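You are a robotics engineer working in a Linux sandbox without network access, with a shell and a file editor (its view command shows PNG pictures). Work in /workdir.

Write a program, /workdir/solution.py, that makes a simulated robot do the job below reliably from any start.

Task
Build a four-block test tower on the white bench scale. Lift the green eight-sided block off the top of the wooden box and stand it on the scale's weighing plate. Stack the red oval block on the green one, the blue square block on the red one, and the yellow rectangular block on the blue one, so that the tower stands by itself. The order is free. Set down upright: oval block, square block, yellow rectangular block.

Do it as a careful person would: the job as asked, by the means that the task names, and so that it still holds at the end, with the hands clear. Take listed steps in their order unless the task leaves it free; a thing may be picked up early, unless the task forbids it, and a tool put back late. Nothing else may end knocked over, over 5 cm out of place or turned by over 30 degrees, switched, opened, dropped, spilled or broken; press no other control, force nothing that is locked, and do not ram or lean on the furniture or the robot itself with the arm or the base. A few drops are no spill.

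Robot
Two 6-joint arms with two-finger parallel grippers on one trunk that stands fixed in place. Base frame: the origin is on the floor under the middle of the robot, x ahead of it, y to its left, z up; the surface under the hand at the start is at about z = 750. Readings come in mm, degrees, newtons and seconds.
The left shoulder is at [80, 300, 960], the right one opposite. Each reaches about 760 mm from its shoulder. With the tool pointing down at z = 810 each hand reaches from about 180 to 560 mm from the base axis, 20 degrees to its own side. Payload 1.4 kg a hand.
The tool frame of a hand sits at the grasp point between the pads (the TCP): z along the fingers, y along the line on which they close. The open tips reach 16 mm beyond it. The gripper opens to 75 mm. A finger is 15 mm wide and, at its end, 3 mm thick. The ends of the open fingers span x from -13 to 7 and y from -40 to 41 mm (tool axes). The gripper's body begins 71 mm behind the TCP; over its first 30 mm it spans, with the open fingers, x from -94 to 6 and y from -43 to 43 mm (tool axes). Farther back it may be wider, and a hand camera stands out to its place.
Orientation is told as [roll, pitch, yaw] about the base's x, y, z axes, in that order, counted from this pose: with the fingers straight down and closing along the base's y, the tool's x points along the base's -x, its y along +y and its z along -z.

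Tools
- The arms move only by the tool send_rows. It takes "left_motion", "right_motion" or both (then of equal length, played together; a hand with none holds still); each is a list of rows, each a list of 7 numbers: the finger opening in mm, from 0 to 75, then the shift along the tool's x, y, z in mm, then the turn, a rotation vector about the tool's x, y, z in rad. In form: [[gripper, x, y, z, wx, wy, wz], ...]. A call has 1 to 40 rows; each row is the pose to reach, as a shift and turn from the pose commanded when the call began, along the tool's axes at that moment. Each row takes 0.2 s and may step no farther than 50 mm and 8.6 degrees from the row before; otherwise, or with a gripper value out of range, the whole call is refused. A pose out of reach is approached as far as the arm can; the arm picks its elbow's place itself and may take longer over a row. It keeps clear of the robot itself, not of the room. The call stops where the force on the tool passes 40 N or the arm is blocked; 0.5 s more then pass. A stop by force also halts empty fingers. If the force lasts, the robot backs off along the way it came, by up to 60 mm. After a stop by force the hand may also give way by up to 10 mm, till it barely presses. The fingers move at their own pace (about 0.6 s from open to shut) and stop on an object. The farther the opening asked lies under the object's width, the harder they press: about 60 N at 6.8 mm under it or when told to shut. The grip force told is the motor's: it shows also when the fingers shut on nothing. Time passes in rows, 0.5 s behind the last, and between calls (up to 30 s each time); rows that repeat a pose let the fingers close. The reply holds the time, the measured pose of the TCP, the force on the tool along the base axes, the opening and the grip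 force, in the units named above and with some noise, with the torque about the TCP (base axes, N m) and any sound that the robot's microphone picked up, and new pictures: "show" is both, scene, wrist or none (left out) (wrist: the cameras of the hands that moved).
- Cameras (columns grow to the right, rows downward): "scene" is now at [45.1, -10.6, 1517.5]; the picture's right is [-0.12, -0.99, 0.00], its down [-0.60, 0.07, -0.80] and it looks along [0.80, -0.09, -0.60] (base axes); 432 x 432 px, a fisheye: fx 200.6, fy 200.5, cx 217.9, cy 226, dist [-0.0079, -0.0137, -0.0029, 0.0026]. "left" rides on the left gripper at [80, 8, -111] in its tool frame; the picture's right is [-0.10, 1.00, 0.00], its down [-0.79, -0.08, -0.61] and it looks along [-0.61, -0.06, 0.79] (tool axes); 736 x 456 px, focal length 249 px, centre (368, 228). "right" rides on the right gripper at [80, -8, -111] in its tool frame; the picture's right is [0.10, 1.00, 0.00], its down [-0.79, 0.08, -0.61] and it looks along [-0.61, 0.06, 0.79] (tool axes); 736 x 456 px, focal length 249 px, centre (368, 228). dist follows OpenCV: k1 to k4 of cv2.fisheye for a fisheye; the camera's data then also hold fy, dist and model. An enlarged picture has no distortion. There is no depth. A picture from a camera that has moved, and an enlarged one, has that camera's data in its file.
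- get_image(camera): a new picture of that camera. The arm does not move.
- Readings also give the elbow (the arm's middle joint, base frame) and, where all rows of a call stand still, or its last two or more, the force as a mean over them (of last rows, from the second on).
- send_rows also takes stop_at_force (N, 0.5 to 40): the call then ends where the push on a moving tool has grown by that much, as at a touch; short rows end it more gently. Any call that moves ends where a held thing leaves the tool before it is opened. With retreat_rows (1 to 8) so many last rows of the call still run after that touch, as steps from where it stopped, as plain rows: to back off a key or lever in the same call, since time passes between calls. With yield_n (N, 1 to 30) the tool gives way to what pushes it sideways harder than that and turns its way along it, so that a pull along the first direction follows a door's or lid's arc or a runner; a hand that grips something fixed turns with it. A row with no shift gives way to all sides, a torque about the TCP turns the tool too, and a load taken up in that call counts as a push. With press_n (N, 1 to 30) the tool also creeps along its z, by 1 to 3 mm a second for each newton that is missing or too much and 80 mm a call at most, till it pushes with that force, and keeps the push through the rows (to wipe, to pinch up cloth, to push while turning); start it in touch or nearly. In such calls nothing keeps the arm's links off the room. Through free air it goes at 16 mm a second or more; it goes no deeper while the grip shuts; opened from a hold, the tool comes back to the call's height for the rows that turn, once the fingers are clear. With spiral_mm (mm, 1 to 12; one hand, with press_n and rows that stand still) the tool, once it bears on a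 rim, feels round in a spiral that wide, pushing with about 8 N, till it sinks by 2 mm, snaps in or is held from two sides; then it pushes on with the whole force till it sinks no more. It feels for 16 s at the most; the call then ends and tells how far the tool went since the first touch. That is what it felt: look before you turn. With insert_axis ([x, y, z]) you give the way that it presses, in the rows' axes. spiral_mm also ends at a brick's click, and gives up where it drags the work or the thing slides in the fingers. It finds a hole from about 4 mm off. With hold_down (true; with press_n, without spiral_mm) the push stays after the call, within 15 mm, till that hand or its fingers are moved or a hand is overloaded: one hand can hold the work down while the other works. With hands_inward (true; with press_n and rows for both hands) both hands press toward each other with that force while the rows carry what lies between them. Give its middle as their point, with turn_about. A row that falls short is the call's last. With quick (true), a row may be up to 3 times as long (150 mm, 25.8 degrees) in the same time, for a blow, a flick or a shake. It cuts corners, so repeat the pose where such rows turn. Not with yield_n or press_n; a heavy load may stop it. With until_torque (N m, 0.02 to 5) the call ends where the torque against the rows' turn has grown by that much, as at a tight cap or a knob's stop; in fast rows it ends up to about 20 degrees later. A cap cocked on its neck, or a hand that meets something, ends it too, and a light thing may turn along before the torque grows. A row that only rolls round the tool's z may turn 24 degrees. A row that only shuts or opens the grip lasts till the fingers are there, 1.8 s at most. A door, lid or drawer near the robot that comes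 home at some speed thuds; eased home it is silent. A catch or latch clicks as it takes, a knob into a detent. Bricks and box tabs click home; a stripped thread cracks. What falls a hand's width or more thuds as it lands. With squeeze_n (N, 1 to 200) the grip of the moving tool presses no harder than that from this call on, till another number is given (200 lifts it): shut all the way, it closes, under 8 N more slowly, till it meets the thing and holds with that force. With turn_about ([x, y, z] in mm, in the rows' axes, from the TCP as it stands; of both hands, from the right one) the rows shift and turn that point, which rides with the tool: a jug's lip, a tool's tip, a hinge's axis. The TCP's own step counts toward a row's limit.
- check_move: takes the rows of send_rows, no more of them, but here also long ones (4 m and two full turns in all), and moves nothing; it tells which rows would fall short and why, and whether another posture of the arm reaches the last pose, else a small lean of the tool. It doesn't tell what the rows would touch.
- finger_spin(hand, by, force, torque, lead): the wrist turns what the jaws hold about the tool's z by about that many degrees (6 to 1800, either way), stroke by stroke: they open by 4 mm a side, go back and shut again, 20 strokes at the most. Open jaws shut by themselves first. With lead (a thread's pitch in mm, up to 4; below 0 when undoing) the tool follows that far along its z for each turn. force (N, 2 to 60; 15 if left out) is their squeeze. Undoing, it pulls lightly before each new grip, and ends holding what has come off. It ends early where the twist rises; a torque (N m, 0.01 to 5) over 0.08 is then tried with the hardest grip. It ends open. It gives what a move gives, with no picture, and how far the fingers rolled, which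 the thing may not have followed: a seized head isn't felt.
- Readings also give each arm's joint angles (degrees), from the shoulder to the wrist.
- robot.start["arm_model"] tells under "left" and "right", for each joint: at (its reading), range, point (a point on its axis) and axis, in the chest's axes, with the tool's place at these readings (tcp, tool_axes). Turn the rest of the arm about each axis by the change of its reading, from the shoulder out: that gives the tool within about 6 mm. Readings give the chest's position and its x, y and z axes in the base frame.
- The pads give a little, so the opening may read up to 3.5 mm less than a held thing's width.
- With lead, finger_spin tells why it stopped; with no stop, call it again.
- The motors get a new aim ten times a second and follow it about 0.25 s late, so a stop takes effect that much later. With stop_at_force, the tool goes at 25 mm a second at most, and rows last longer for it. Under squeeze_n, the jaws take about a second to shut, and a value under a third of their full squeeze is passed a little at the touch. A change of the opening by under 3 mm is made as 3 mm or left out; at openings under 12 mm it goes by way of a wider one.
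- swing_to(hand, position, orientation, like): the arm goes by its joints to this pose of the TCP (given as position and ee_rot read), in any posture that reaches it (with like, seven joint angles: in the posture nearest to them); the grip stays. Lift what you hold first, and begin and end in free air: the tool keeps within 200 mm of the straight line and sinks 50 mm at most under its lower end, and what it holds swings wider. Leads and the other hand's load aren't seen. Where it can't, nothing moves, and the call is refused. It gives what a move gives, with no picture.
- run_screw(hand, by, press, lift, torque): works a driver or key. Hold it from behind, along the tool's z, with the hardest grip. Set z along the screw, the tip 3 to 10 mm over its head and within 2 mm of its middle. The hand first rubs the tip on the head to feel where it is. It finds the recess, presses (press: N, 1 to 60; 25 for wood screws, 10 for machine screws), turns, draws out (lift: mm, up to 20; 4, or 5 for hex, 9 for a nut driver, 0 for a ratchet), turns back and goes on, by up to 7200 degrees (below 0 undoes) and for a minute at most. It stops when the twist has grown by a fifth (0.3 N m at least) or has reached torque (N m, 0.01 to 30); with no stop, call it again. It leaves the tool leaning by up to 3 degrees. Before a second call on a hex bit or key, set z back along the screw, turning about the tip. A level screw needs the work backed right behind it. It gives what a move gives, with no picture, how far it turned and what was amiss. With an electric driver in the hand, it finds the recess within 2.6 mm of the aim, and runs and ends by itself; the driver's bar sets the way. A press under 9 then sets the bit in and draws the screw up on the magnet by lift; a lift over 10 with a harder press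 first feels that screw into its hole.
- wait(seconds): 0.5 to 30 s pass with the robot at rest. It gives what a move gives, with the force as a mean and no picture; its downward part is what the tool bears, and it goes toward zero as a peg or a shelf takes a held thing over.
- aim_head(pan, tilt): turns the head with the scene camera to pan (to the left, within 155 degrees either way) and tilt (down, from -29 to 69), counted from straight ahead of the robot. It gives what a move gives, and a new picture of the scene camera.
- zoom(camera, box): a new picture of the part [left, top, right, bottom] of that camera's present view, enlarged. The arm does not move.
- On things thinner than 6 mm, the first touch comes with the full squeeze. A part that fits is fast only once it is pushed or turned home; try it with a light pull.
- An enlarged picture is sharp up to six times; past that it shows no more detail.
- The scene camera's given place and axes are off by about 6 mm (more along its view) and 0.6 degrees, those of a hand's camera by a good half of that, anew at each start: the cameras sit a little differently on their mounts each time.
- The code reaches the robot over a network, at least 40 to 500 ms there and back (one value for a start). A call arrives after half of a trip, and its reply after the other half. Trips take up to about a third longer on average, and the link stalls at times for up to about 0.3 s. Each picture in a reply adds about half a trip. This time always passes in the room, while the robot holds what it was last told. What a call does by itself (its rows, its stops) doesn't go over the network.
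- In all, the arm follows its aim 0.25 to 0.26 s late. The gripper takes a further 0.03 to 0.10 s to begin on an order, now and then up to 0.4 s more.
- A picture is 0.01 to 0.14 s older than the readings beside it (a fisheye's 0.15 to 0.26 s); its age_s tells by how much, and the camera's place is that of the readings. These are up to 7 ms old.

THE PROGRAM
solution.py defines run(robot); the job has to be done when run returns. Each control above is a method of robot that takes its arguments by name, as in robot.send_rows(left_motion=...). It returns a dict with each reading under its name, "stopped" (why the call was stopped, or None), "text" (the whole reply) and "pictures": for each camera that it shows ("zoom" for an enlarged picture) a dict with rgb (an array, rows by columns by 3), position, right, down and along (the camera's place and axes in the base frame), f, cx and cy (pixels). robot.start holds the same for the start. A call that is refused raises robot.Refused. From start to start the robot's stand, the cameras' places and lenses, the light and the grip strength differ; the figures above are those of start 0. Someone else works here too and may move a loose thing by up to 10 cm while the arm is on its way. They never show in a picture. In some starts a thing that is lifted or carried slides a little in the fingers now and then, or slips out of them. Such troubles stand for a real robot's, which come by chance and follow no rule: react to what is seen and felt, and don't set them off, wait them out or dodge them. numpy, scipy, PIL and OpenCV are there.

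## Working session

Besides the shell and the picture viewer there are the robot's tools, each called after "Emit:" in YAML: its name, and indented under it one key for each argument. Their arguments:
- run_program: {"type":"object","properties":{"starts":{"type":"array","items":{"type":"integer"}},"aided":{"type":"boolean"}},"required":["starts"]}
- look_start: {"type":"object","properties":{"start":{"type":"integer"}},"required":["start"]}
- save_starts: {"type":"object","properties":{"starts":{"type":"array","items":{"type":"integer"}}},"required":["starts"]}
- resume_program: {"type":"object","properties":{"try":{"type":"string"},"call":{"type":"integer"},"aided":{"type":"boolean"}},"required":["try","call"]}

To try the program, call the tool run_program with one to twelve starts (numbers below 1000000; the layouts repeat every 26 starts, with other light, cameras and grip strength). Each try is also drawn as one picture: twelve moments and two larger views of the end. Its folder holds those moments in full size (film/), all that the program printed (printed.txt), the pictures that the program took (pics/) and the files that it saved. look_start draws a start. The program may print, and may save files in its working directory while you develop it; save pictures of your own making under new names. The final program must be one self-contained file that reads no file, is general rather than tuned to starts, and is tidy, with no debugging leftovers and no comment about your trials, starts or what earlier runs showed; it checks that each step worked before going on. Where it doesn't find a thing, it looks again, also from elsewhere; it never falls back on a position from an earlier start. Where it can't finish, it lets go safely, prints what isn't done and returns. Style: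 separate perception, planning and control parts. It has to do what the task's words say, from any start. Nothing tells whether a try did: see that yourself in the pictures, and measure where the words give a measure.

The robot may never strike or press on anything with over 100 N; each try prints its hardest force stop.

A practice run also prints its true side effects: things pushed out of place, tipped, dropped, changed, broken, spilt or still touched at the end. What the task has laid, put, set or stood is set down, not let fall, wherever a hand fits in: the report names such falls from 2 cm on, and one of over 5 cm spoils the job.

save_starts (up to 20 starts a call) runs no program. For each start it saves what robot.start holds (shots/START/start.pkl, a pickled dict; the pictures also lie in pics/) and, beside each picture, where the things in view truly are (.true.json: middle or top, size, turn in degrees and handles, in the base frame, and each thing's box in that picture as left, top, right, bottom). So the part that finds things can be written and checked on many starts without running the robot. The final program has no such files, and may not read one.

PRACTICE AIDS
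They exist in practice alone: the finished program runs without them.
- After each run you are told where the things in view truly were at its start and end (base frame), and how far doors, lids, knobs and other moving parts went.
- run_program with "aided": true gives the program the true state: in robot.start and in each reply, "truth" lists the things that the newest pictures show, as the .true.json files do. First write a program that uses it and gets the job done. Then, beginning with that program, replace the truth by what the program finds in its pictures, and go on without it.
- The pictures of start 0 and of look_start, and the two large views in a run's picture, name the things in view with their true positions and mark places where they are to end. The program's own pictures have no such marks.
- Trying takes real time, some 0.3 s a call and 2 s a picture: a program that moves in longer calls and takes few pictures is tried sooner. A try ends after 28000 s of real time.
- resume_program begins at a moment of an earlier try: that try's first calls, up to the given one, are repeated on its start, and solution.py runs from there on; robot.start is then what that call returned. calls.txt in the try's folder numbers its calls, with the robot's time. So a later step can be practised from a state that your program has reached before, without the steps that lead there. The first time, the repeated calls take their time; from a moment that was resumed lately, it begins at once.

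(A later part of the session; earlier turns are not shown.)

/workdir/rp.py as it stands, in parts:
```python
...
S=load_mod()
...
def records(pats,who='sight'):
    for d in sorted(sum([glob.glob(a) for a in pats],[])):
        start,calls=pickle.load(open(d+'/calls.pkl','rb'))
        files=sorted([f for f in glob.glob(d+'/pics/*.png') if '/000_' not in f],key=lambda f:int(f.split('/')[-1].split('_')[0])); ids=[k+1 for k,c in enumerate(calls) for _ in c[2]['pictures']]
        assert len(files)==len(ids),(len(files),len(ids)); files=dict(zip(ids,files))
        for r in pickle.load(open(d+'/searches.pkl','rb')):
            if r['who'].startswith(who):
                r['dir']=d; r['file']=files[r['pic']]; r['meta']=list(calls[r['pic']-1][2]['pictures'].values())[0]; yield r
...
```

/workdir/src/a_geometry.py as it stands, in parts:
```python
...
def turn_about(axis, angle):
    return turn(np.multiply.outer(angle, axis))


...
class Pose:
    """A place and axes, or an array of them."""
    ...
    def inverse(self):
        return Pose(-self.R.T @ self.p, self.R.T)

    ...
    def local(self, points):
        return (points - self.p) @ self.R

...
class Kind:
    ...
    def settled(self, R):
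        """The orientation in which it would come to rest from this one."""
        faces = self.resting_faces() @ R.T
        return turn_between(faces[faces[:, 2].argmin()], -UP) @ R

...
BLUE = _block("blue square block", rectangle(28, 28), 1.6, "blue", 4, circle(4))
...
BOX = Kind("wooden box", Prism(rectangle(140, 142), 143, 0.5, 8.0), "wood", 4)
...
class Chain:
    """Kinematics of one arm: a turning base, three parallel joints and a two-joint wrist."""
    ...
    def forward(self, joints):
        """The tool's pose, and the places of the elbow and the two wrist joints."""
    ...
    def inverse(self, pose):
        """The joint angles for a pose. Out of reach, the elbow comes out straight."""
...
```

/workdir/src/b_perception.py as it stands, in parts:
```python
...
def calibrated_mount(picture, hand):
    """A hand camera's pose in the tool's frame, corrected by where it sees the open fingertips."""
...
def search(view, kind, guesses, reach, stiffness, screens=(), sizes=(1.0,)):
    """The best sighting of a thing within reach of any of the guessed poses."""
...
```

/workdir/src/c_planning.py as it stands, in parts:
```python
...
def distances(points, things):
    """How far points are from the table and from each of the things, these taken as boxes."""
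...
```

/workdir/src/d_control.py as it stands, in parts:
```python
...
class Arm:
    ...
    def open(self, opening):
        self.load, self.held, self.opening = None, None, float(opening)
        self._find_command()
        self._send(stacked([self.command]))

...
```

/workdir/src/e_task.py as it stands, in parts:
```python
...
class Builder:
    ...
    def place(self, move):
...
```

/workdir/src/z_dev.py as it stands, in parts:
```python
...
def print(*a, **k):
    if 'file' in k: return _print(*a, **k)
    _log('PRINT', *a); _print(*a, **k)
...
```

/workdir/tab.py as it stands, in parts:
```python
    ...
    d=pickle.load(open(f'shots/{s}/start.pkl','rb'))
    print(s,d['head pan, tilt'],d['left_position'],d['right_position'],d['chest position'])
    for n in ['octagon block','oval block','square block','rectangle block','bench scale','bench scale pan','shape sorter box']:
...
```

View /workdir/o.png

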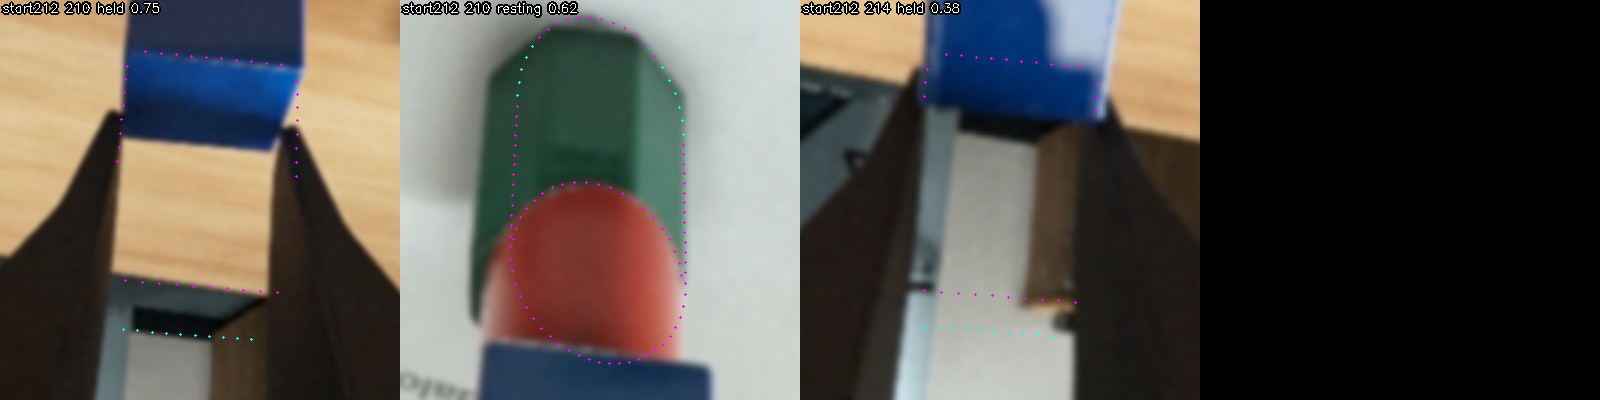

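```bash
cd /workdir && sed -n 147,174p runs/011_start214/log.txt | cut -c1-170; sed -n 196,208p runs/011_start214/log.txt | cut -c1-170; cat > t19.py <<'EOF'
import sys,re,glob,numpy as np,collections
np.set_printoptions(suppress=True,precision=1,linewidth=200)
E=[];D=collections.defaultdict(list);T=collections.defaultdict(list)
for d in sorted(sum([glob.glob(a) for a in sys.argv[1:]],[])):
    for l in open(d+'/log.txt'):
        m=re.search(r'err \[(.*)\]',l)
        if m: E.append(np.array(m[1].split(),float))
        m=re.search(r'(sight_\w+) (\w+) q ([\d.]+) t ([\d.]+) d \[(.*)\]',l)
        if m and float(m[3])>0.8: D[m[1]].append(np.array(m[5].split(),float)); T[m[1],m[2]].append(float(m[4]))
E=np.array(E); print('err',E.min(0),E.max(0),np.linalg.norm(E[:,:3],axis=1).max(),np.linalg.norm(E[:,3:],axis=1).max())
for k,v in D.items(): v=np.array(v); print(k,np.percentile(v,[0,1,99,100],axis=0))
for k,v in sorted(T.items()): print(k,np.percentile(v,[0,2,10,50])*100)
EOF
python t19.py 'runs/007*' 'runs/008*' 'runs/009*' 'runs/011_start21[01345]'; cat t11.py
```

```text
162 253.2   move r 36.0 [352. -63. 931.] off [-0.2 -1.5  0.6  0.  -0.1  0.2] w 57.7 F [-6.4, -3.2, -1.2] 
163 255.3   move r 36.0 [401. -21. 854.] off [ 2.4  2.9  2.2  0.2 -0.7 -0.2] w 57.7 F [0.4, -0.5, 1.1] 
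164 255.3    sight_resting blue q 1.00 t 1.00 d [ 0.1 -2.2 -2.2  0.3  0.1 -2.4]
165 257.1   move r 14.0 [396. -23. 850.] off [-2.   1.1 -1.8  0.1  0.3  0.3] w 57.7 F [5.2, 2.9, -1.5] 
166 258.3   move r 14.0 [397. -25. 851.] off [-1.  -0.5 -1.  -0.2  0.4 -0.2] w 57.7 F [-1.1, 0.3, -1.6] 
167 258.3    sight_resting blue q 1.00 t 1.00 d [ 1.7 -2.4  0.8  0.1  0.  -0.3]
168 260.7   move r 14.0 [392. -15. 805.] off [ 0.1 -0.5 -0.  -0.1  0.  -0. ] w 57.7 F [-0.3, 0.1, 1.7] 
169 260.7    sight_resting blue q 1.00 t 1.00 d [-1.6  3.1 -0.4 -0.  -0.   0.3]
170 262.2   move r 14.0 [392. -16. 805.] off [ 0.3 -1.  -0.1  0.1 -0.2 -0.1] w 57.7 F [-0.9, -0.4, 2.2] 
171 262.2    sight_resting blue q 1.00 t 1.00 d [ 0.   0.1  0.4 -0.1 -0.1 -0. ]
172 264.3   move r 14.0 [392.  -4. 783.] off [ 6.1  0.8  7.7  0.8 -1.3 -0.3] w 57.7 F [-2.3, -2.9, 3.7] 
173 265.8   move r 14.0 [393.  -3. 783.] off [ 6.6  2.1  7.8  0.7 -1.2 -0.2] w 57.7 F [-2.0, -1.9, 4.4] 
174 267.2   move r 14.0 [393.  -3. 783.] off [ 7.   2.2  7.1  0.8 -1.4 -0.1] w 57.7 F [-1.7, -1.1, 4.9] 
175 267.2    sight_resting blue q 0.96 t 1.00 d [-1.1  1.1  0.8 -0.3 -0.1  0.2]
176 269.0   move r 14.0 [394.  -4. 781.] off [ 8.1  0.8  5.4  0.8 -1.5 -0.3] w 57.7 F [0.1, -2.2, 4.1] 
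177 270.4   move r 14.0 [395.  -4. 780.] off [ 8.5  0.9  4.7  0.9 -1.7 -0.6] w 57.7 F [-4.0, -3.2, 4.2] 
178 271.9   move r 14.0 [395.  -4. 781.] off [ 8.4  0.9  5.1  0.8 -1.5 -0.4] w 57.7 F [-2.4, -2.3, 5.9] 
179 271.9    sight_resting blue q 0.96 t 1.00 d [-1.1  0.   0.2 -0.2 -0.1  0. ]
180 273.6   move r 14.0 [397.  -4. 779.] off [10.7  1.1  3.9  1.  -1.8 -0.7] w 57.7 F [2.9, -0.3, 4.1] 
181 275.1   move r 14.0 [397.  -4. 779.] off [11.   1.   3.8  1.1 -2.  -0.6] w 57.7 F [3.6, -0.8, 3.5] 
182 276.5   move r 14.0 [397.  -4. 779.] off [10.5  1.2  3.6  1.2 -2.2 -0.4] w 57.7 F [-2.2, -4.0, 3.3] 
183 276.5    sight_resting blue q 0.96 t 1.00 d [-0.7 -0.2  0.4 -0.2 -0.1  0. ]
184 278.2   move r 14.0 [397.  -4. 778.] off [11.3  0.8  3.   1.1 -2.1 -0.7] w 57.7 F [-0.3, -2.3, 3.4] 
185 279.7   move r 14.0 [397.  -4. 779.] off [11.3  0.8  3.3  1.1 -2.1 -0.7] w 57.7 F [3.0, -1.4, 1.6] 
186 281.2   move r 14.0 [397.  -4. 779.] off [11.1  1.2  3.4  1.1 -2.1 -0.8] w 57.7 F [5.4, 0.1, 2.2] 
187 281.2    sight_resting blue q 0.96 t 1.00 d [ 0.4  0.2  0.3 -0.2 -0.  -0.1]
187 281.2 PRINT the right hand does not get to its place
188 284.2   move r 14.0 [403. -26. 838.] off [-2.8 -1.7 -1.5 -0.5  0.8 -0. ] w 57.7 F [-0.9, -0.1, -1.5] 
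212 319.5   move r 14.0 [410.  -6. 798.] off [21.4  0.9 22.2  2.1 -4.1 -1.3] w 57.7 F [-8.3, -5.5, 7.8] 
213 321.4   move r 14.0 [411.  -6. 797.] off [22.4  1.5 21.2  2.3 -4.9 -1.1] w 57.7 F [0.7, -3.2, 9.3] 
214 323.2   move r 14.0 [411.  -6. 797.] off [22.5  1.5 20.9  2.4 -5.1 -1. ] w 57.7 F [-3.2, -4.7, 8.5] 
215 323.2    sight_resting blue q 1.00 t 1.00 d [ 3.6  4.1 -0.7 -0.1  0.1  6.5]
216 325.7   move r 14.0 [410.  -3. 800.] off [21.5  3.7 24.6  2.4 -4.7 -0.8] w 57.7 F [-10.1, -6.3, 7.0] 
217 327.6   move r 14.0 [411.  -1. 801.] off [22.4  5.5 24.7  2.9 -4.8 -0.8] w 57.7 F [-6.3, -4.0, 9.6] 
218 329.4   move r 14.0 [412.  -1. 800.] off [23.   5.8 24.5  3.  -5.  -0.9] w 57.7 F [4.3, -0.7, 9.3] 
219 329.4    sight_resting blue q 1.00 t 1.00 d [ 0.5  1.  -0.5 -0.   0.   0.8]
220 331.5   move r 14.0 [412.  -2. 801.] off [23.3  4.5 25.2  2.4 -5.  -0.8] w 57.7 F [-2.8, -2.9, 8.5] 
221 333.4   move r 14.0 [412.  -1. 801.] off [23.6  5.1 25.2  2.6 -5.1 -1. ] w 57.7 F [1.7, -0.8, 9.4] 
222 335.2   move r 14.0 [412.  -2. 801.] off [23.3  4.9 24.9  2.6 -5.1 -0.9] w 57.7 F [-4.0, -3.8, 10.0] 
223 335.2    sight_resting blue q 1.00 t 1.00 d [ 0.   0.1 -0.1  0.   0.   0.2]
223 335.2 PRINT the right hand does not get to its place
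err [-19.1 -19.4 -16.8  -5.8  -5.5  -0.1] [17.3 23.6 10.1  4.6  6.3  0.1] 25.012197024651794 6.741661516273269
sight_resting [[-19.5 -22.6 -19.6  -4.1  -5.6 -45.7]
 [-10.4 -12.4  -8.2  -2.7  -2.9  -5.3]
 [ 11.9  15.   11.    2.7   2.3   9.5]
 [ 17.8  28.4  17.6   4.6   4.5  41.4]]
sight_held [[-12.1  -3.3 -13.8  -4.1 -14.7  -0.5]
 [ -3.3  -2.7  -3.6  -1.6  -2.8  -0.4]
 [  2.9   1.9   2.2   0.8   1.6   0.3]
 [  5.1   2.7   2.9   1.4   7.7   1. ]]
('sight_held', 'blue') [27.  44.8 71.  92. ]
('sight_held', 'green') [40.  42.6 46.2 69. ]
('sight_held', 'red') [55. 60. 63. 75.]
('sight_held', 'yellow') [42. 48. 56. 74.]
('sight_resting', 'blue') [33.  48.9 57.  83. ]
('sight_resting', 'green') [42.  47.  55.1 69. ]
('sight_resting', 'red') [63.  74.2 85.  95. ]
('sight_resting', 'white') [76.  76.7 79.6 95. ]
('sight_resting', 'yellow') [26.  34.  48.  72.5]
from dv import *
class FR:
    def __init__(s,st): s.start=st
def desc(h):
    return '%s hd %4.0f lean %3.0f'%(h.p.round(),np.degrees(np.arctan2(-h.R[0,1],h.R[1,1])),np.degrees(np.arctan2(-h.R[2,0],-h.R[2,2])))
for s in [0,1,2,3]:
    st=pickle.load(open(f'shots/{s}/start.pkl','rb'));T=truths(s)
    l=pickle.load(open(f'runs/004_start{s}/log.pkl','rb'))
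    p=[e[4]['pictures']['zoom'] for e in l if e[0]=='over'][0];ov=View(p,camera_of(p))
    b=Builder(FR(st));sc=b.scene=Scene(T[SCALE],T[BOX],{k:right_way_up(T[k],None) for k in BLOCKS})
    def route(a,g):
        r=plan_route(a,sc,g);q=[a.joints_for(a.pose)]+r
        gap=min(arm_gaps(a,np.linspace(x,y,20),60,sc.things()).min() for x,y in zip(q,q[1:]))
        a.reading=g;return '%d vias gap %.0f'%(len(r)-1,gap)
    for i in range(10):
        if len(sc.tower())==4: break
        sc.bare_spots,sc.front_edge=map_bare_table(ov,sc)
        t=time.time();m=plan_move(b.arms,sc,0,False);a=m.arm;t=time.time()-t
        a.reading=side_pose(a,320,420,930,20,15)
        h0,h1=sc.blocks[m.kind]@m.grip,m.target@m.grip
        r0=route(a,h0.backed(65).shifted(UP*15));a.reading=h0.shifted(UP*35);a.load=m.kind;a.held=m.grip.inverse();del sc.blocks[m.kind]
        r1=route(a,h1.shifted(UP*35));a.load=None;sc.blocks[m.kind]=m.target;a.reading=h1.backed(65);r2=route(a,side_pose(a,320,420,930,20,15))
        print(s,'%6s %5s'%(m.kind.colour,a.side),'T' if m.on_tower else 'r','%.1f'%m.cost,desc(h0),'->',desc(h1),'w %.0f'%m.kind.width(m.grip.R[:,1]),'|',r0,r1,r2,'%.1fs'%t)
```

```bash
cd /workdir && cat > t20.py <<'EOF'
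from rp import *
start,calls=pickle.load(open('runs/011_start214/calls.pkl','rb'))
ch=S.Chain(start,'right'); print(np.degrees(ch.limits).T)
for k in (168,172,173,186,211,212,213):
    n,kw,r=calls[k-1]
    print(k,n,r['right_joint angles'],r['right_position'],r['right_ee_rot'],r['right_elbow'],r['right_ft_torque'],'|',r['text'][:160].replace('\n',' '))
import os
for r in records(['runs/011_start214']):
    if r['call'] in (175,215): print(r['file'])
EOF
python t20.py; ls runs/011_start214/film
```

```text
[[-148.   -88.    13.8  -88.     2.  -118. ]
 [ 173.   118.   175.    88.   178.   118. ]]
168 send_rows [26.1, 43.8, 0.0, 91.7, 43.0, 66.9, 85.4] [390.3, -20.9, 808.2] [3.6, 22.8, -58.3] [242.1, -211.0, 1150.9] [-0.04, 0.03, 0.04] | clock: 260.7 left_position: [312.1, 418.9, 924.9] left_ee_rot: [0.4, -9.2, 20.1] left_ft_force: [0.7, 0.3, -0.5] left_ft_torque: [0.02, 0.01, 0.03] left_grip_wi
172 send_rows [27.9, 46.3, 0.0, 93.1, 36.7, 67.0, 87.4] [389.1, -6.8, 785.8] [5.3, 22.7, -57.6] [246.1, -201.0, 1142.0] [0.03, -0.01, 0.05] | clock: 264.3 left_position: [312.1, 418.9, 924.9] left_ee_rot: [0.4, -9.2, 20.1] left_ft_force: [1.2, 1.2, -0.7] left_ft_torque: [0.02, 0.03, 0.03] left_grip_wi
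173 send_rows [28.0, 46.6, 0.0, 92.6, 37.1, 67.0, 87.3] [389.6, -5.5, 785.9] [5.2, 22.7, -57.5] [247.1, -201.1, 1142.2] [0.04, 0.0, 0.01] | clock: 265.8 left_position: [312.1, 418.9, 925.0] left_ee_rot: [0.4, -9.2, 20.1] left_ft_force: [0.3, 0.8, -0.5] left_ft_torque: [0.0, 0.0, 0.04] left_grip_widt
186 send_rows [28.2, 46.4, 0.0, 93.4, 35.4, 67.9, 87.9] [391.1, -5.2, 783.0] [6.1, 21.8, -57.6] [245.8, -200.0, 1142.0] [0.13, -0.19, 0.0] | clock: 281.2 left_position: [312.0, 418.9, 925.0] left_ee_rot: [0.4, -9.3, 20.0] left_ft_force: [0.0, -0.2, -0.6] left_ft_torque: [-0.01, 0.01, 0.0] left_grip_w
00_0s.png
01_20s.png
02_46s.png
03_79s.png
04_104s.png
05_139s.png
06_176s.png
07_212s.png
08_258s.png
09_346s.png
10_405s.png
11_461s.pngTraceback (most recent call last):
  File "/workdir/t20.py", line 6, in <module>
    print(k,n,r['right_joint angles'],r['right_position'],r['right_ee_rot'],r['right_elbow'],r['right_ft_torque'],'|',r['text'][:160].replace('\n',' '))
              ~^^^^^^^^^^^^^^^^^^^^^^
KeyError: 'right_joint angles'
```

```bash
cd /workdir && cat > t20.py <<'EOF'
from rp import *
start,calls=pickle.load(open('runs/011_start214/calls.pkl','rb'))
for k in (172,186,212,213):
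    n,kw,r=calls[k-1]
    print(k,n,r['right_joint angles'],r['right_position'],r['right_ee_rot'],r['right_elbow'],r['right_ft_torque'],'|',[l for l in r['text'].split('\n') if not l.startswith(('left_','right_','chest','clock','head','truth'))][:4])
ims=[]
for r in records(['runs/011_start214']):
    if r['call'] in (175,215): ims.append(cv2.imread(r['file']))
a=cv2.imread('runs/011_start214/film/08_258s.png'); print(a.shape)
a=cv2.resize(a[100:330,120:400],None,fx=456/230,fy=456/230)
cv2.imwrite('o.png',np.hstack(ims+[a[:456]]))
EOF
python t20.py | cut -c1-600
```

```text
172 send_rows [27.9, 46.3, 0.0, 93.1, 36.7, 67.0, 87.4] [389.1, -6.8, 785.8] [5.3, 22.7, -57.6] [246.1, -201.0, 1142.0] [0.03, -0.01, 0.05] | ["right joints allow a turn about the tool's z of: [30.0, -210.0]", 'the right forearm leant on something, up to 4 N']
186 send_rows [28.2, 46.4, 0.0, 93.4, 35.4, 67.9, 87.9] [391.1, -5.2, 783.0] [6.1, 21.8, -57.6] [245.8, -200.0, 1142.0] [0.13, -0.19, 0.0] | ["right joints allow a turn about the tool's z of: [20.0, -210.0]", 'the right forearm leant on something, up to 8 N']
212 send_rows [25.0, 51.6, 0.0, 82.6, 44.1, 59.2, 77.3] [407.5, -3.1, 800.9] [9.4, 29.5, -49.3] [266.0, -204.1, 1123.9] [0.05, -0.2, -0.03] | ["right joints allow a turn about the tool's z of: [40.0, -200.0]", 'the right forearm leant on something, up to 20 N']
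213 send_rows [25.1, 51.5, 0.0, 83.1, 43.0, 59.3, 77.2] [408.5, -2.5, 799.9] [10.2, 29.2, -48.8] [264.9, -204.1, 1124.0] [0.12, -0.25, 0.02] | ["right joints allow a turn about the tool's z of: [40.0, -200.0]", 'the right forearm leant on something, up to 13 N']
(400, 640, 3)
```

View /workdir/o.png

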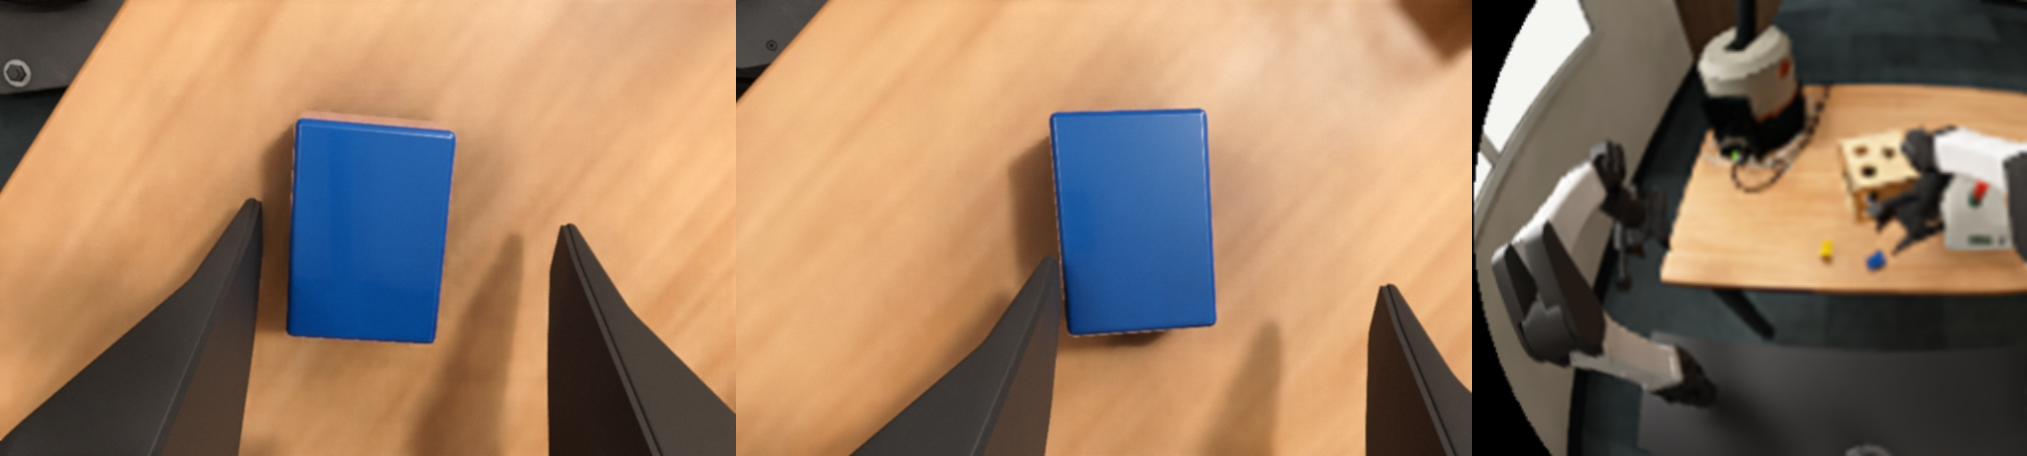

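```bash
cd /workdir && cat > t21.py <<'EOF'
import glob,pickle,re,collections,sys,numpy as np
C=collections.Counter(); ex={}
for d in sorted(sum([glob.glob(a) for a in sys.argv[1:]],[])):
    try: start,calls=pickle.load(open(d+'/calls.pkl','rb'))
    except Exception: continue
    for k,(n,kw,r) in enumerate(calls):
        for l in r['text'].split('\n'):
            if l.startswith(('left_','right_','chest','clock','head','truth')): continue
            key=re.sub(r'[-\d.]+','#',l)[:90]; C[key]+=1; ex.setdefault(key,(d,k+1))
            if 'leant' in l or 'touch' in l or 'struck' in l:
                s='left' if 'left' in l else 'right'
                print(d[5:],k+1,l[4:],r.get(s+'_joint angles'),r.get(s+'_position'))
for k,v in C.most_common(40): print(v,k,ex[k])
print(list(r.keys()), list(calls[20][2].keys()))
EOF
python t21.py 'runs/0*' | cut -c1-220
```

```text
011_start214 172 right forearm leant on something, up to 4 N [27.9, 46.3, 0.0, 93.1, 36.7, 67.0, 87.4] [389.1, -6.8, 785.8]
011_start214 173 right forearm leant on something, up to 7 N [28.0, 46.6, 0.0, 92.6, 37.1, 67.0, 87.3] [389.6, -5.5, 785.9]
011_start214 174 right forearm leant on something, up to 5 N [28.0, 46.6, 0.0, 92.6, 36.8, 67.1, 87.2] [390.0, -5.4, 785.2]
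011_start214 176 right forearm leant on something, up to 9 N [28.1, 46.6, 0.0, 92.8, 36.6, 67.4, 87.4] [390.0, -5.6, 784.4]
011_start214 177 right forearm leant on something, up to 8 N [28.1, 46.5, 0.0, 93.1, 36.0, 67.4, 87.6] [390.4, -5.5, 783.7]
011_start214 178 right forearm leant on something, up to 7 N [28.1, 46.6, 0.0, 92.9, 36.4, 67.4, 87.5] [390.3, -5.5, 784.1]
011_start214 180 right forearm leant on something, up to 7 N [28.1, 46.5, 0.0, 93.2, 35.7, 67.6, 87.9] [391.4, -5.2, 783.1]
011_start214 181 right forearm leant on something, up to 7 N [28.1, 46.5, 0.0, 93.3, 35.5, 67.7, 87.7] [391.7, -5.3, 783.0]
011_start214 182 right forearm leant on something, up to 7 N [28.1, 46.4, 0.0, 93.5, 35.2, 67.6, 87.5] [391.2, -5.1, 782.8]
011_start214 184 right forearm leant on something, up to 7 N [28.1, 46.4, 0.0, 93.5, 35.3, 67.9, 87.7] [391.3, -5.6, 782.6]
011_start214 185 right forearm leant on something, up to 7 N [28.1, 46.4, 0.0, 93.5, 35.4, 67.9, 87.7] [391.3, -5.6, 782.9]
011_start214 186 right forearm leant on something, up to 8 N [28.2, 46.4, 0.0, 93.4, 35.4, 67.9, 87.9] [391.1, -5.2, 783.0]
011_start214 188 right forearm leant on something, up to 6 N [25.2, 39.5, 0.0, 90.0, 47.8, 67.8, 84.7] [397.3, -27.4, 842.5]
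011_start214 200 right forearm leant on something, up to 6 N [23.1, 46.9, 0.0, 90.2, 42.9, 58.6, 81.3] [394.7, -22.6, 808.2]
011_start214 201 right forearm leant on something, up to 5 N [23.1, 46.9, 0.0, 90.5, 42.3, 58.6, 81.3] [395.0, -22.8, 807.4]
011_start214 202 right forearm leant on something, up to 5 N [23.1, 46.8, 0.0, 90.8, 41.8, 58.6, 81.5] [395.5, -22.4, 807.0]
011_start214 204 right forearm leant on something, up to 5 N [23.1, 46.8, 0.0, 90.6, 42.4, 58.6, 80.9] [394.5, -23.2, 807.5]
011_start214 206 right forearm leant on something, up to 4 N [23.1, 46.9, 0.0, 90.2, 43.1, 58.6, 81.3] [394.1, -23.0, 808.4]
011_start214 208 right forearm leant on something, up to 13 N [23.8, 47.4, 0.0, 92.1, 35.1, 58.6, 84.1] [406.4, -12.1, 798.9]
011_start214 209 right forearm leant on something, up to 12 N [23.8, 47.4, 0.0, 92.0, 35.4, 58.6, 83.5] [404.9, -12.8, 798.5]
011_start214 210 right forearm leant on something, up to 13 N [23.9, 47.5, 0.0, 91.7, 35.8, 58.7, 83.9] [404.9, -11.9, 798.7]
011_start214 212 right forearm leant on something, up to 20 N [25.0, 51.6, 0.0, 82.6, 44.1, 59.2, 77.3] [407.5, -3.1, 800.9]
011_start214 213 right forearm leant on something, up to 13 N [25.1, 51.5, 0.0, 83.1, 43.0, 59.3, 77.2] [408.5, -2.5, 799.9]
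011_start214 214 right forearm leant on something, up to 13 N [25.1, 51.4, 0.0, 83.3, 42.7, 59.3, 77.1] [408.6, -2.5, 799.6]
011_start214 216 right forearm leant on something, up to 18 N [26.1, 56.2, 0.0, 72.6, 52.1, 60.2, 70.5] [411.8, 4.4, 802.6]
011_start214 217 right forearm leant on something, up to 11 N [26.1, 56.4, 0.0, 72.4, 51.9, 59.7, 70.5] [412.7, 6.2, 802.7]
011_start214 218 right forearm leant on something, up to 12 N [26.1, 56.3, 0.0, 72.6, 51.4, 59.8, 70.6] [413.3, 6.5, 802.5]
011_start214 220 right forearm leant on something, up to 12 N [26.2, 57.2, 0.0, 70.4, 53.5, 60.4, 69.7] [414.3, 6.3, 802.7]
011_start214 221 right forearm leant on something, up to 12 N [26.2, 57.1, 0.0, 70.9, 52.9, 60.2, 70.0] [414.6, 6.9, 802.7]
011_start214 222 right forearm leant on something, up to 9 N [26.2, 57.1, 0.0, 71.0, 52.9, 60.2, 69.8] [414.3, 6.7, 802.4]
011_start214 224 right forearm leant on something, up to 9 N [22.4, 54.8, 0.0, 63.7, 66.9, 60.3, 65.8] [425.0, -22.6, 852.1]
3972 right joints allow a turn about the tool's z of: [#, #] ('runs/005_start0', 4)
3307 # times; it has an f, cx and cy of its own ('runs/005_start0', 6)
1360 left joints allow a turn about the tool's z of: [#, #] ('runs/005_start0', 2)
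119 taken ('runs/005_start0', 27)
31 the right forearm leant on something, up to # N ('runs/011_start214', 172)
4 heard: thud ('runs/011_start210', 193)
1 heard: click ('runs/011_start212', 222)
1 stopped in row # (right hand): the held thing left the tool; the commanded pose is now the ('runs/011_start212', 223)
['stopped', 'text', '5.58 times; it has an f, cx and cy of its own', 'truth', 'pictures'] ['stopped', 'text', 'clock', 'left_position', 'left_ee_rot', 'left_ft_force', 'left_ft_torque', 'left_grip_width', 'left_gripper_f
```

```bash
cd /workdir && cat > t22.py <<'EOF'
from rp import *
start,calls=pickle.load(open('runs/011_start214/calls.pkl','rb'))
ch=S.Chain(start,'right'); print('wrist in tool',ch.wrist,ch.lengths)
box=S.Pose(np.array([568,-8,821.5]),S.turn_about(S.UP,16*S.DEG))
for k in (168,170,172,186,198,200,208,212,216,222,224,240,245,250):
    n,kw,r=calls[k-1]
    if 'right_joint angles' not in r: continue
    q=np.radians(np.delete(r['right_joint angles'],2)); P,L=ch.forward(q)
    print(k,'leant' in r['text'],np.degrees(q),'tcp',P.p.round(),'links',L.round().tolist(),'box d',S.distances(L[1:],[(S.BOX,box)])[1].round())
EOF
python t22.py; grep -n "true" runs/011_start214/log.txt | tail -4 | cut -c1-300; python - <<'EOF'
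import cv2,numpy as np
a=cv2.imread('/workdir/runs/011_start214/film/08_258s.png')
cv2.imwrite('/workdir/o.png',cv2.resize(a[80:300,220:540],None,fx=4,fy=4,interpolation=cv2.INTER_CUBIC))
EOF
```

```text
wrist in tool [ -44.    -0.  -166.2] [264.  252.2  74. ]
168 False [26.1 43.8 91.7 43.  66.9 85.4] tcp [390. -21. 808.] links [[242.0, -211.0, 1150.0], [435.0, -116.0, 1018.0], [436.0, -116.0, 944.0]] box d [153. 100.]
170 False [26.5 43.8 91.8 42.6 66.9 85.5] tcp [389. -18. 808.] links [[241.0, -210.0, 1150.0], [433.0, -114.0, 1017.0], [435.0, -113.0, 943.0]] box d [153. 100.]
172 True [27.9 46.3 93.1 36.7 67.  87.4] tcp [389.  -6. 786.] links [[246.0, -201.0, 1142.0], [428.0, -105.0, 995.0], [432.0, -103.0, 921.0]] box d [137.  92.]
186 True [28.2 46.4 93.4 35.4 67.9 87.9] tcp [391.  -5. 783.] links [[246.0, -200.0, 1142.0], [426.0, -104.0, 993.0], [431.0, -101.0, 920.0]] box d [137.  91.]
198 False [21.3 45.4 82.6 56.2 58.5 76. ] tcp [400. -35. 849.] links [[254.0, -224.0, 1145.0], [468.0, -141.0, 1042.0], [463.0, -143.0, 968.0]] box d [164. 105.]
200 True [23.1 46.9 90.2 42.9 58.6 81.3] tcp [395. -23. 808.] links [[256.0, -217.0, 1140.0], [450.0, -134.0, 1002.0], [449.0, -134.0, 928.0]] box d [135.  88.]
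208 True [23.8 47.4 92.1 35.1 58.6 84.1] tcp [406. -12. 799.] links [[256.0, -213.0, 1139.0], [443.0, -131.0, 991.0], [450.0, -128.0, 917.0]] box d [130.  81.]
212 True [25.  51.6 82.6 44.1 59.2 77.3] tcp [408.  -3. 801.] links [[266.0, -204.0, 1124.0], [463.0, -112.0, 996.0], [465.0, -111.0, 922.0]] box d [119.  65.]
216 True [26.1 56.2 72.6 52.1 60.2 70.5] tcp [412.   5. 803.] links [[275.0, -195.0, 1107.0], [480.0, -94.0, 1000.0], [479.0, -95.0, 926.0]] box d [113.  51.]
222 True [26.2 57.1 71.  52.9 60.2 69.8] tcp [414.   6. 802.] links [[277.0, -193.0, 1103.0], [483.0, -92.0, 999.0], [482.0, -92.0, 925.0]] box d [112.  48.]
224 True [22.4 54.8 63.7 66.9 60.3 65.8] tcp [425. -23. 852.] links [[278.0, -210.0, 1112.0], [503.0, -117.0, 1048.0], [497.0, -120.0, 974.0]] box d [157.  88.]
240 False [31.6 47.8 80.7 50.5 76.1 76.9] tcp [391.  -1. 806.] links [[244.0, -187.0, 1137.0], [439.0, -67.0, 1032.0], [440.0, -66.0, 958.0]] box d [155.  95.]
245 False [32.3 51.4 82.1 45.3 75.8 77.7] tcp [388.   5. 775.] links [[251.0, -179.0, 1125.0], [436.0, -62.0, 999.0], [438.0, -61.0, 925.0]] box d [128.  77.]
250 False [-11.3  24.6 129.9 -48.2  34.9 -14. ] tcp [ 525. -260.  914.] links [[187.0, -325.0, 1200.0], [344.0, -357.0, 1005.0], [414.0, -371.0, 984.0]] box d [334. 309.]
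179:195 292.1    true green [540.0, -250.0, 788.0] y-133.0 t0; red [540.0, -253.0, 828.0] y-103.0 t0; blue [380.0, -8.0, 764.0] y33.0 t90; yellow [400.0, 100.0, 770.0] y-90.0 t0; white [520.0, -250.0, 759.0] y-90.0 t0; wood [568.0, -8.0, 821.0] y-74.0 t0
215:232 347.3    true green [540.0, -250.0, 788.0] y-133.0 t0; red [540.0, -253.0, 828.0] y-103.0 t0; blue [389.0, 1.0, 764.0] y47.0 t90; yellow [400.0, 100.0, 770.0] y-90.0 t0; white [520.0, -250.0, 759.0] y-90.0 t0; wood [587.0, -2.0, 821.0] y-60.0 t0
255:267 404.5    true green [540.0, -250.0, 788.0] y-133.0 t0; red [540.0, -253.0, 828.0] y-103.0 t0; blue [540.0, -253.0, 868.0] y134.0 t0; yellow [400.0, 100.0, 770.0] y-90.0 t0; white [520.0, -250.0, 759.0] y-90.0 t0; wood [587.0, -2.0, 821.0] y-60.0 t0
297:303 459.9    true green [540.0, -250.0, 788.0] y-133.0 t0; red [540.0, -253.0, 828.0] y-103.0 t0; blue [540.0, -253.0, 868.0] y134.0 t0; yellow [545.0, -251.0, 908.0] y-88.0 t0; white [520.0, -250.0, 759.0] y-90.0 t0; wood [587.0, -2.0, 821.0] y-60.0 t0
```

View /workdir/o.png

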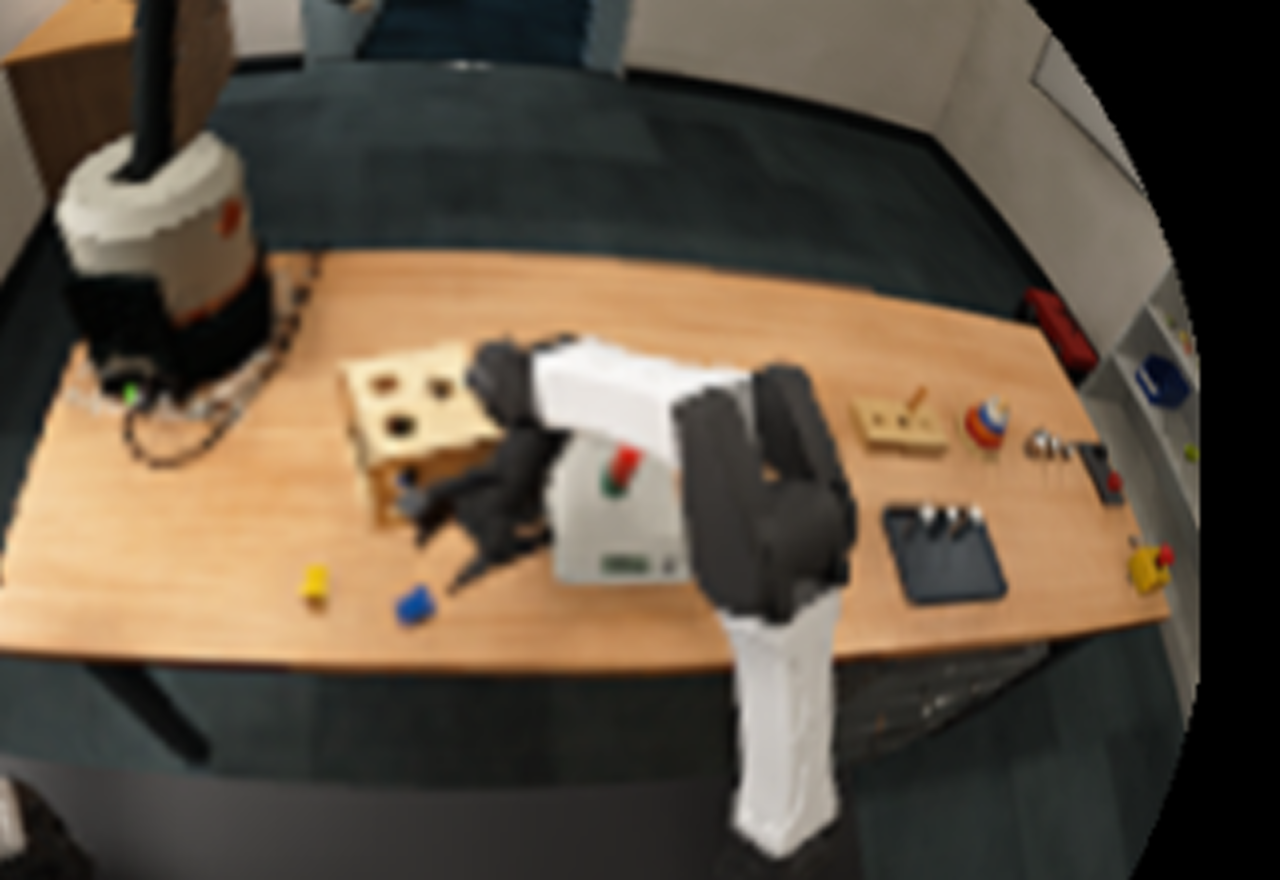

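```bash
cd /workdir && cat > t22.py <<'EOF'
from rp import *
start,calls=pickle.load(open('runs/011_start214/calls.pkl','rb'))
ch=S.Chain(start,'right')
box=S.Pose(np.array([568,-8,821.5]),S.turn_about(S.UP,16*S.DEG))
mount=S.calibrated_mount({**start['pictures']['right'],'rgb':np.array(Image.open(glob.glob('runs/011_start214/pics/000_right.png')[0]).convert('RGB'))},ch.forward(ch.home)[0])
for r in records(['runs/011_start214']):
    if 164<=r['call']<=215 and r['who']=='sight_resting':
        seen=S.Pose(*r['result'][0]); t=r['truth']['blue']; cam=S.Pose(*r['camera'])
        fix=S.Pose(np.array(t['centre']),S.BLUE.settled(seen.R))@seen.inverse()
        hand=fix@cam@mount.inverse()
        cs=box.place(S.BOX.shape.corners); top=cs[cs[:,2]>850]; c=top[top[:,0].argsort()][:2]
        c=c[c[:,1].argmin()]
        print(r['call'],'leant' in calls[r['call']-2][2]['text'],hand.p.round(),c.round(),'corner in tool',hand.local(c).round(),'down',(-hand.R[2]*10).round(),'left edge',(box.R[:,1]@hand.R*10).round(),'back edge',(box.R[:,0]@hand.R*10).round())
EOF
python t22.py; python - <<'EOF'
import cv2,numpy as np,glob
ims=[]
for f,box in (('runs/011_start214/film/00_0s.png',None),('runs/011_start214/film/11_461s.png',None)):
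    a=cv2.imread('/workdir/'+f); ims.append(cv2.resize(a[:,110:530],None,fx=2,fy=2,interpolation=cv2.INTER_CUBIC))
b=cv2.imread('/workdir/runs/011_start214/pics/000_right.png')
M=np.hstack(ims); B=np.zeros((456,M.shape[1],3),np.uint8); B[:,:736]=cv2.convertScaleAbs(b,alpha=2.2)
cv2.imwrite('/workdir/o.png',np.vstack([M[:600],B]))
EOF
```

```text
164 False [397. -25. 856.] [520. -96. 893.] corner in tool [-107.   66.  -77.] down [-3. -0.  9.] left edge [9. 3. 3.] back edge [-3. 10. -1.]
167 False [391. -29. 850.] [520. -96. 893.] corner in tool [-101.   78.  -83.] down [-3.  0.  9.] left edge [9. 2. 3.] back edge [-2. 10. -1.]
169 False [389. -25. 806.] [520. -96. 893.] corner in tool [ -90.   77. -125.] down [-3.  0.  9.] left edge [9. 2. 3.] back edge [-2. 10. -1.]
171 False [388. -22. 805.] [520. -96. 893.] corner in tool [ -92.   77. -127.] down [-3. -0.  9.] left edge [9. 3. 3.] back edge [-2. 10. -1.]
175 True [390. -11. 782.] [520. -96. 893.] corner in tool [ -93.   72. -151.] down [-3. -0.  9.] left edge [9. 3. 3.] back edge [-2. 10. -1.]
179 True [392. -11. 780.] [520. -96. 893.] corner in tool [ -92.   71. -151.] down [-3. -0.  9.] left edge [9. 2. 3.] back edge [-2. 10. -1.]
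183 True [393. -10. 779.] [520. -96. 893.] corner in tool [ -91.   71. -152.] down [-3. -0.  9.] left edge [9. 3. 3.] back edge [-3. 10. -0.]
187 True [393. -11. 778.] [520. -96. 893.] corner in tool [ -91.   72. -152.] down [-3. -0.  9.] left edge [9. 2. 3.] back edge [-2. 10. -0.]
199 False [401. -39. 848.] [520. -96. 893.] corner in tool [-74.  68. -97.] down [-5.  0.  9.] left edge [8. 3. 5.] back edge [-3. 10. -2.]
203 True [396. -26. 804.] [520. -96. 893.] corner in tool [ -63.   74. -137.] down [-5. -0.  9.] left edge [8. 2. 5.] back edge [-2. 10. -1.]
207 True [395. -27. 805.] [520. -96. 893.] corner in tool [ -63.   74. -137.] down [-5. -0.  9.] left edge [8. 3. 5.] back edge [-2. 10. -1.]
211 True [408. -17. 796.] [520. -96. 893.] corner in tool [ -61.   68. -141.] down [-5. -1.  9.] left edge [8. 2. 5.] back edge [-2. 10. -0.]
215 True [411.  -8. 797.] [520. -96. 893.] corner in tool [ -74.   45. -146.] down [-5. -1.  9.] left edge [8. 3. 5.] back edge [-3.  9. -1.]
```

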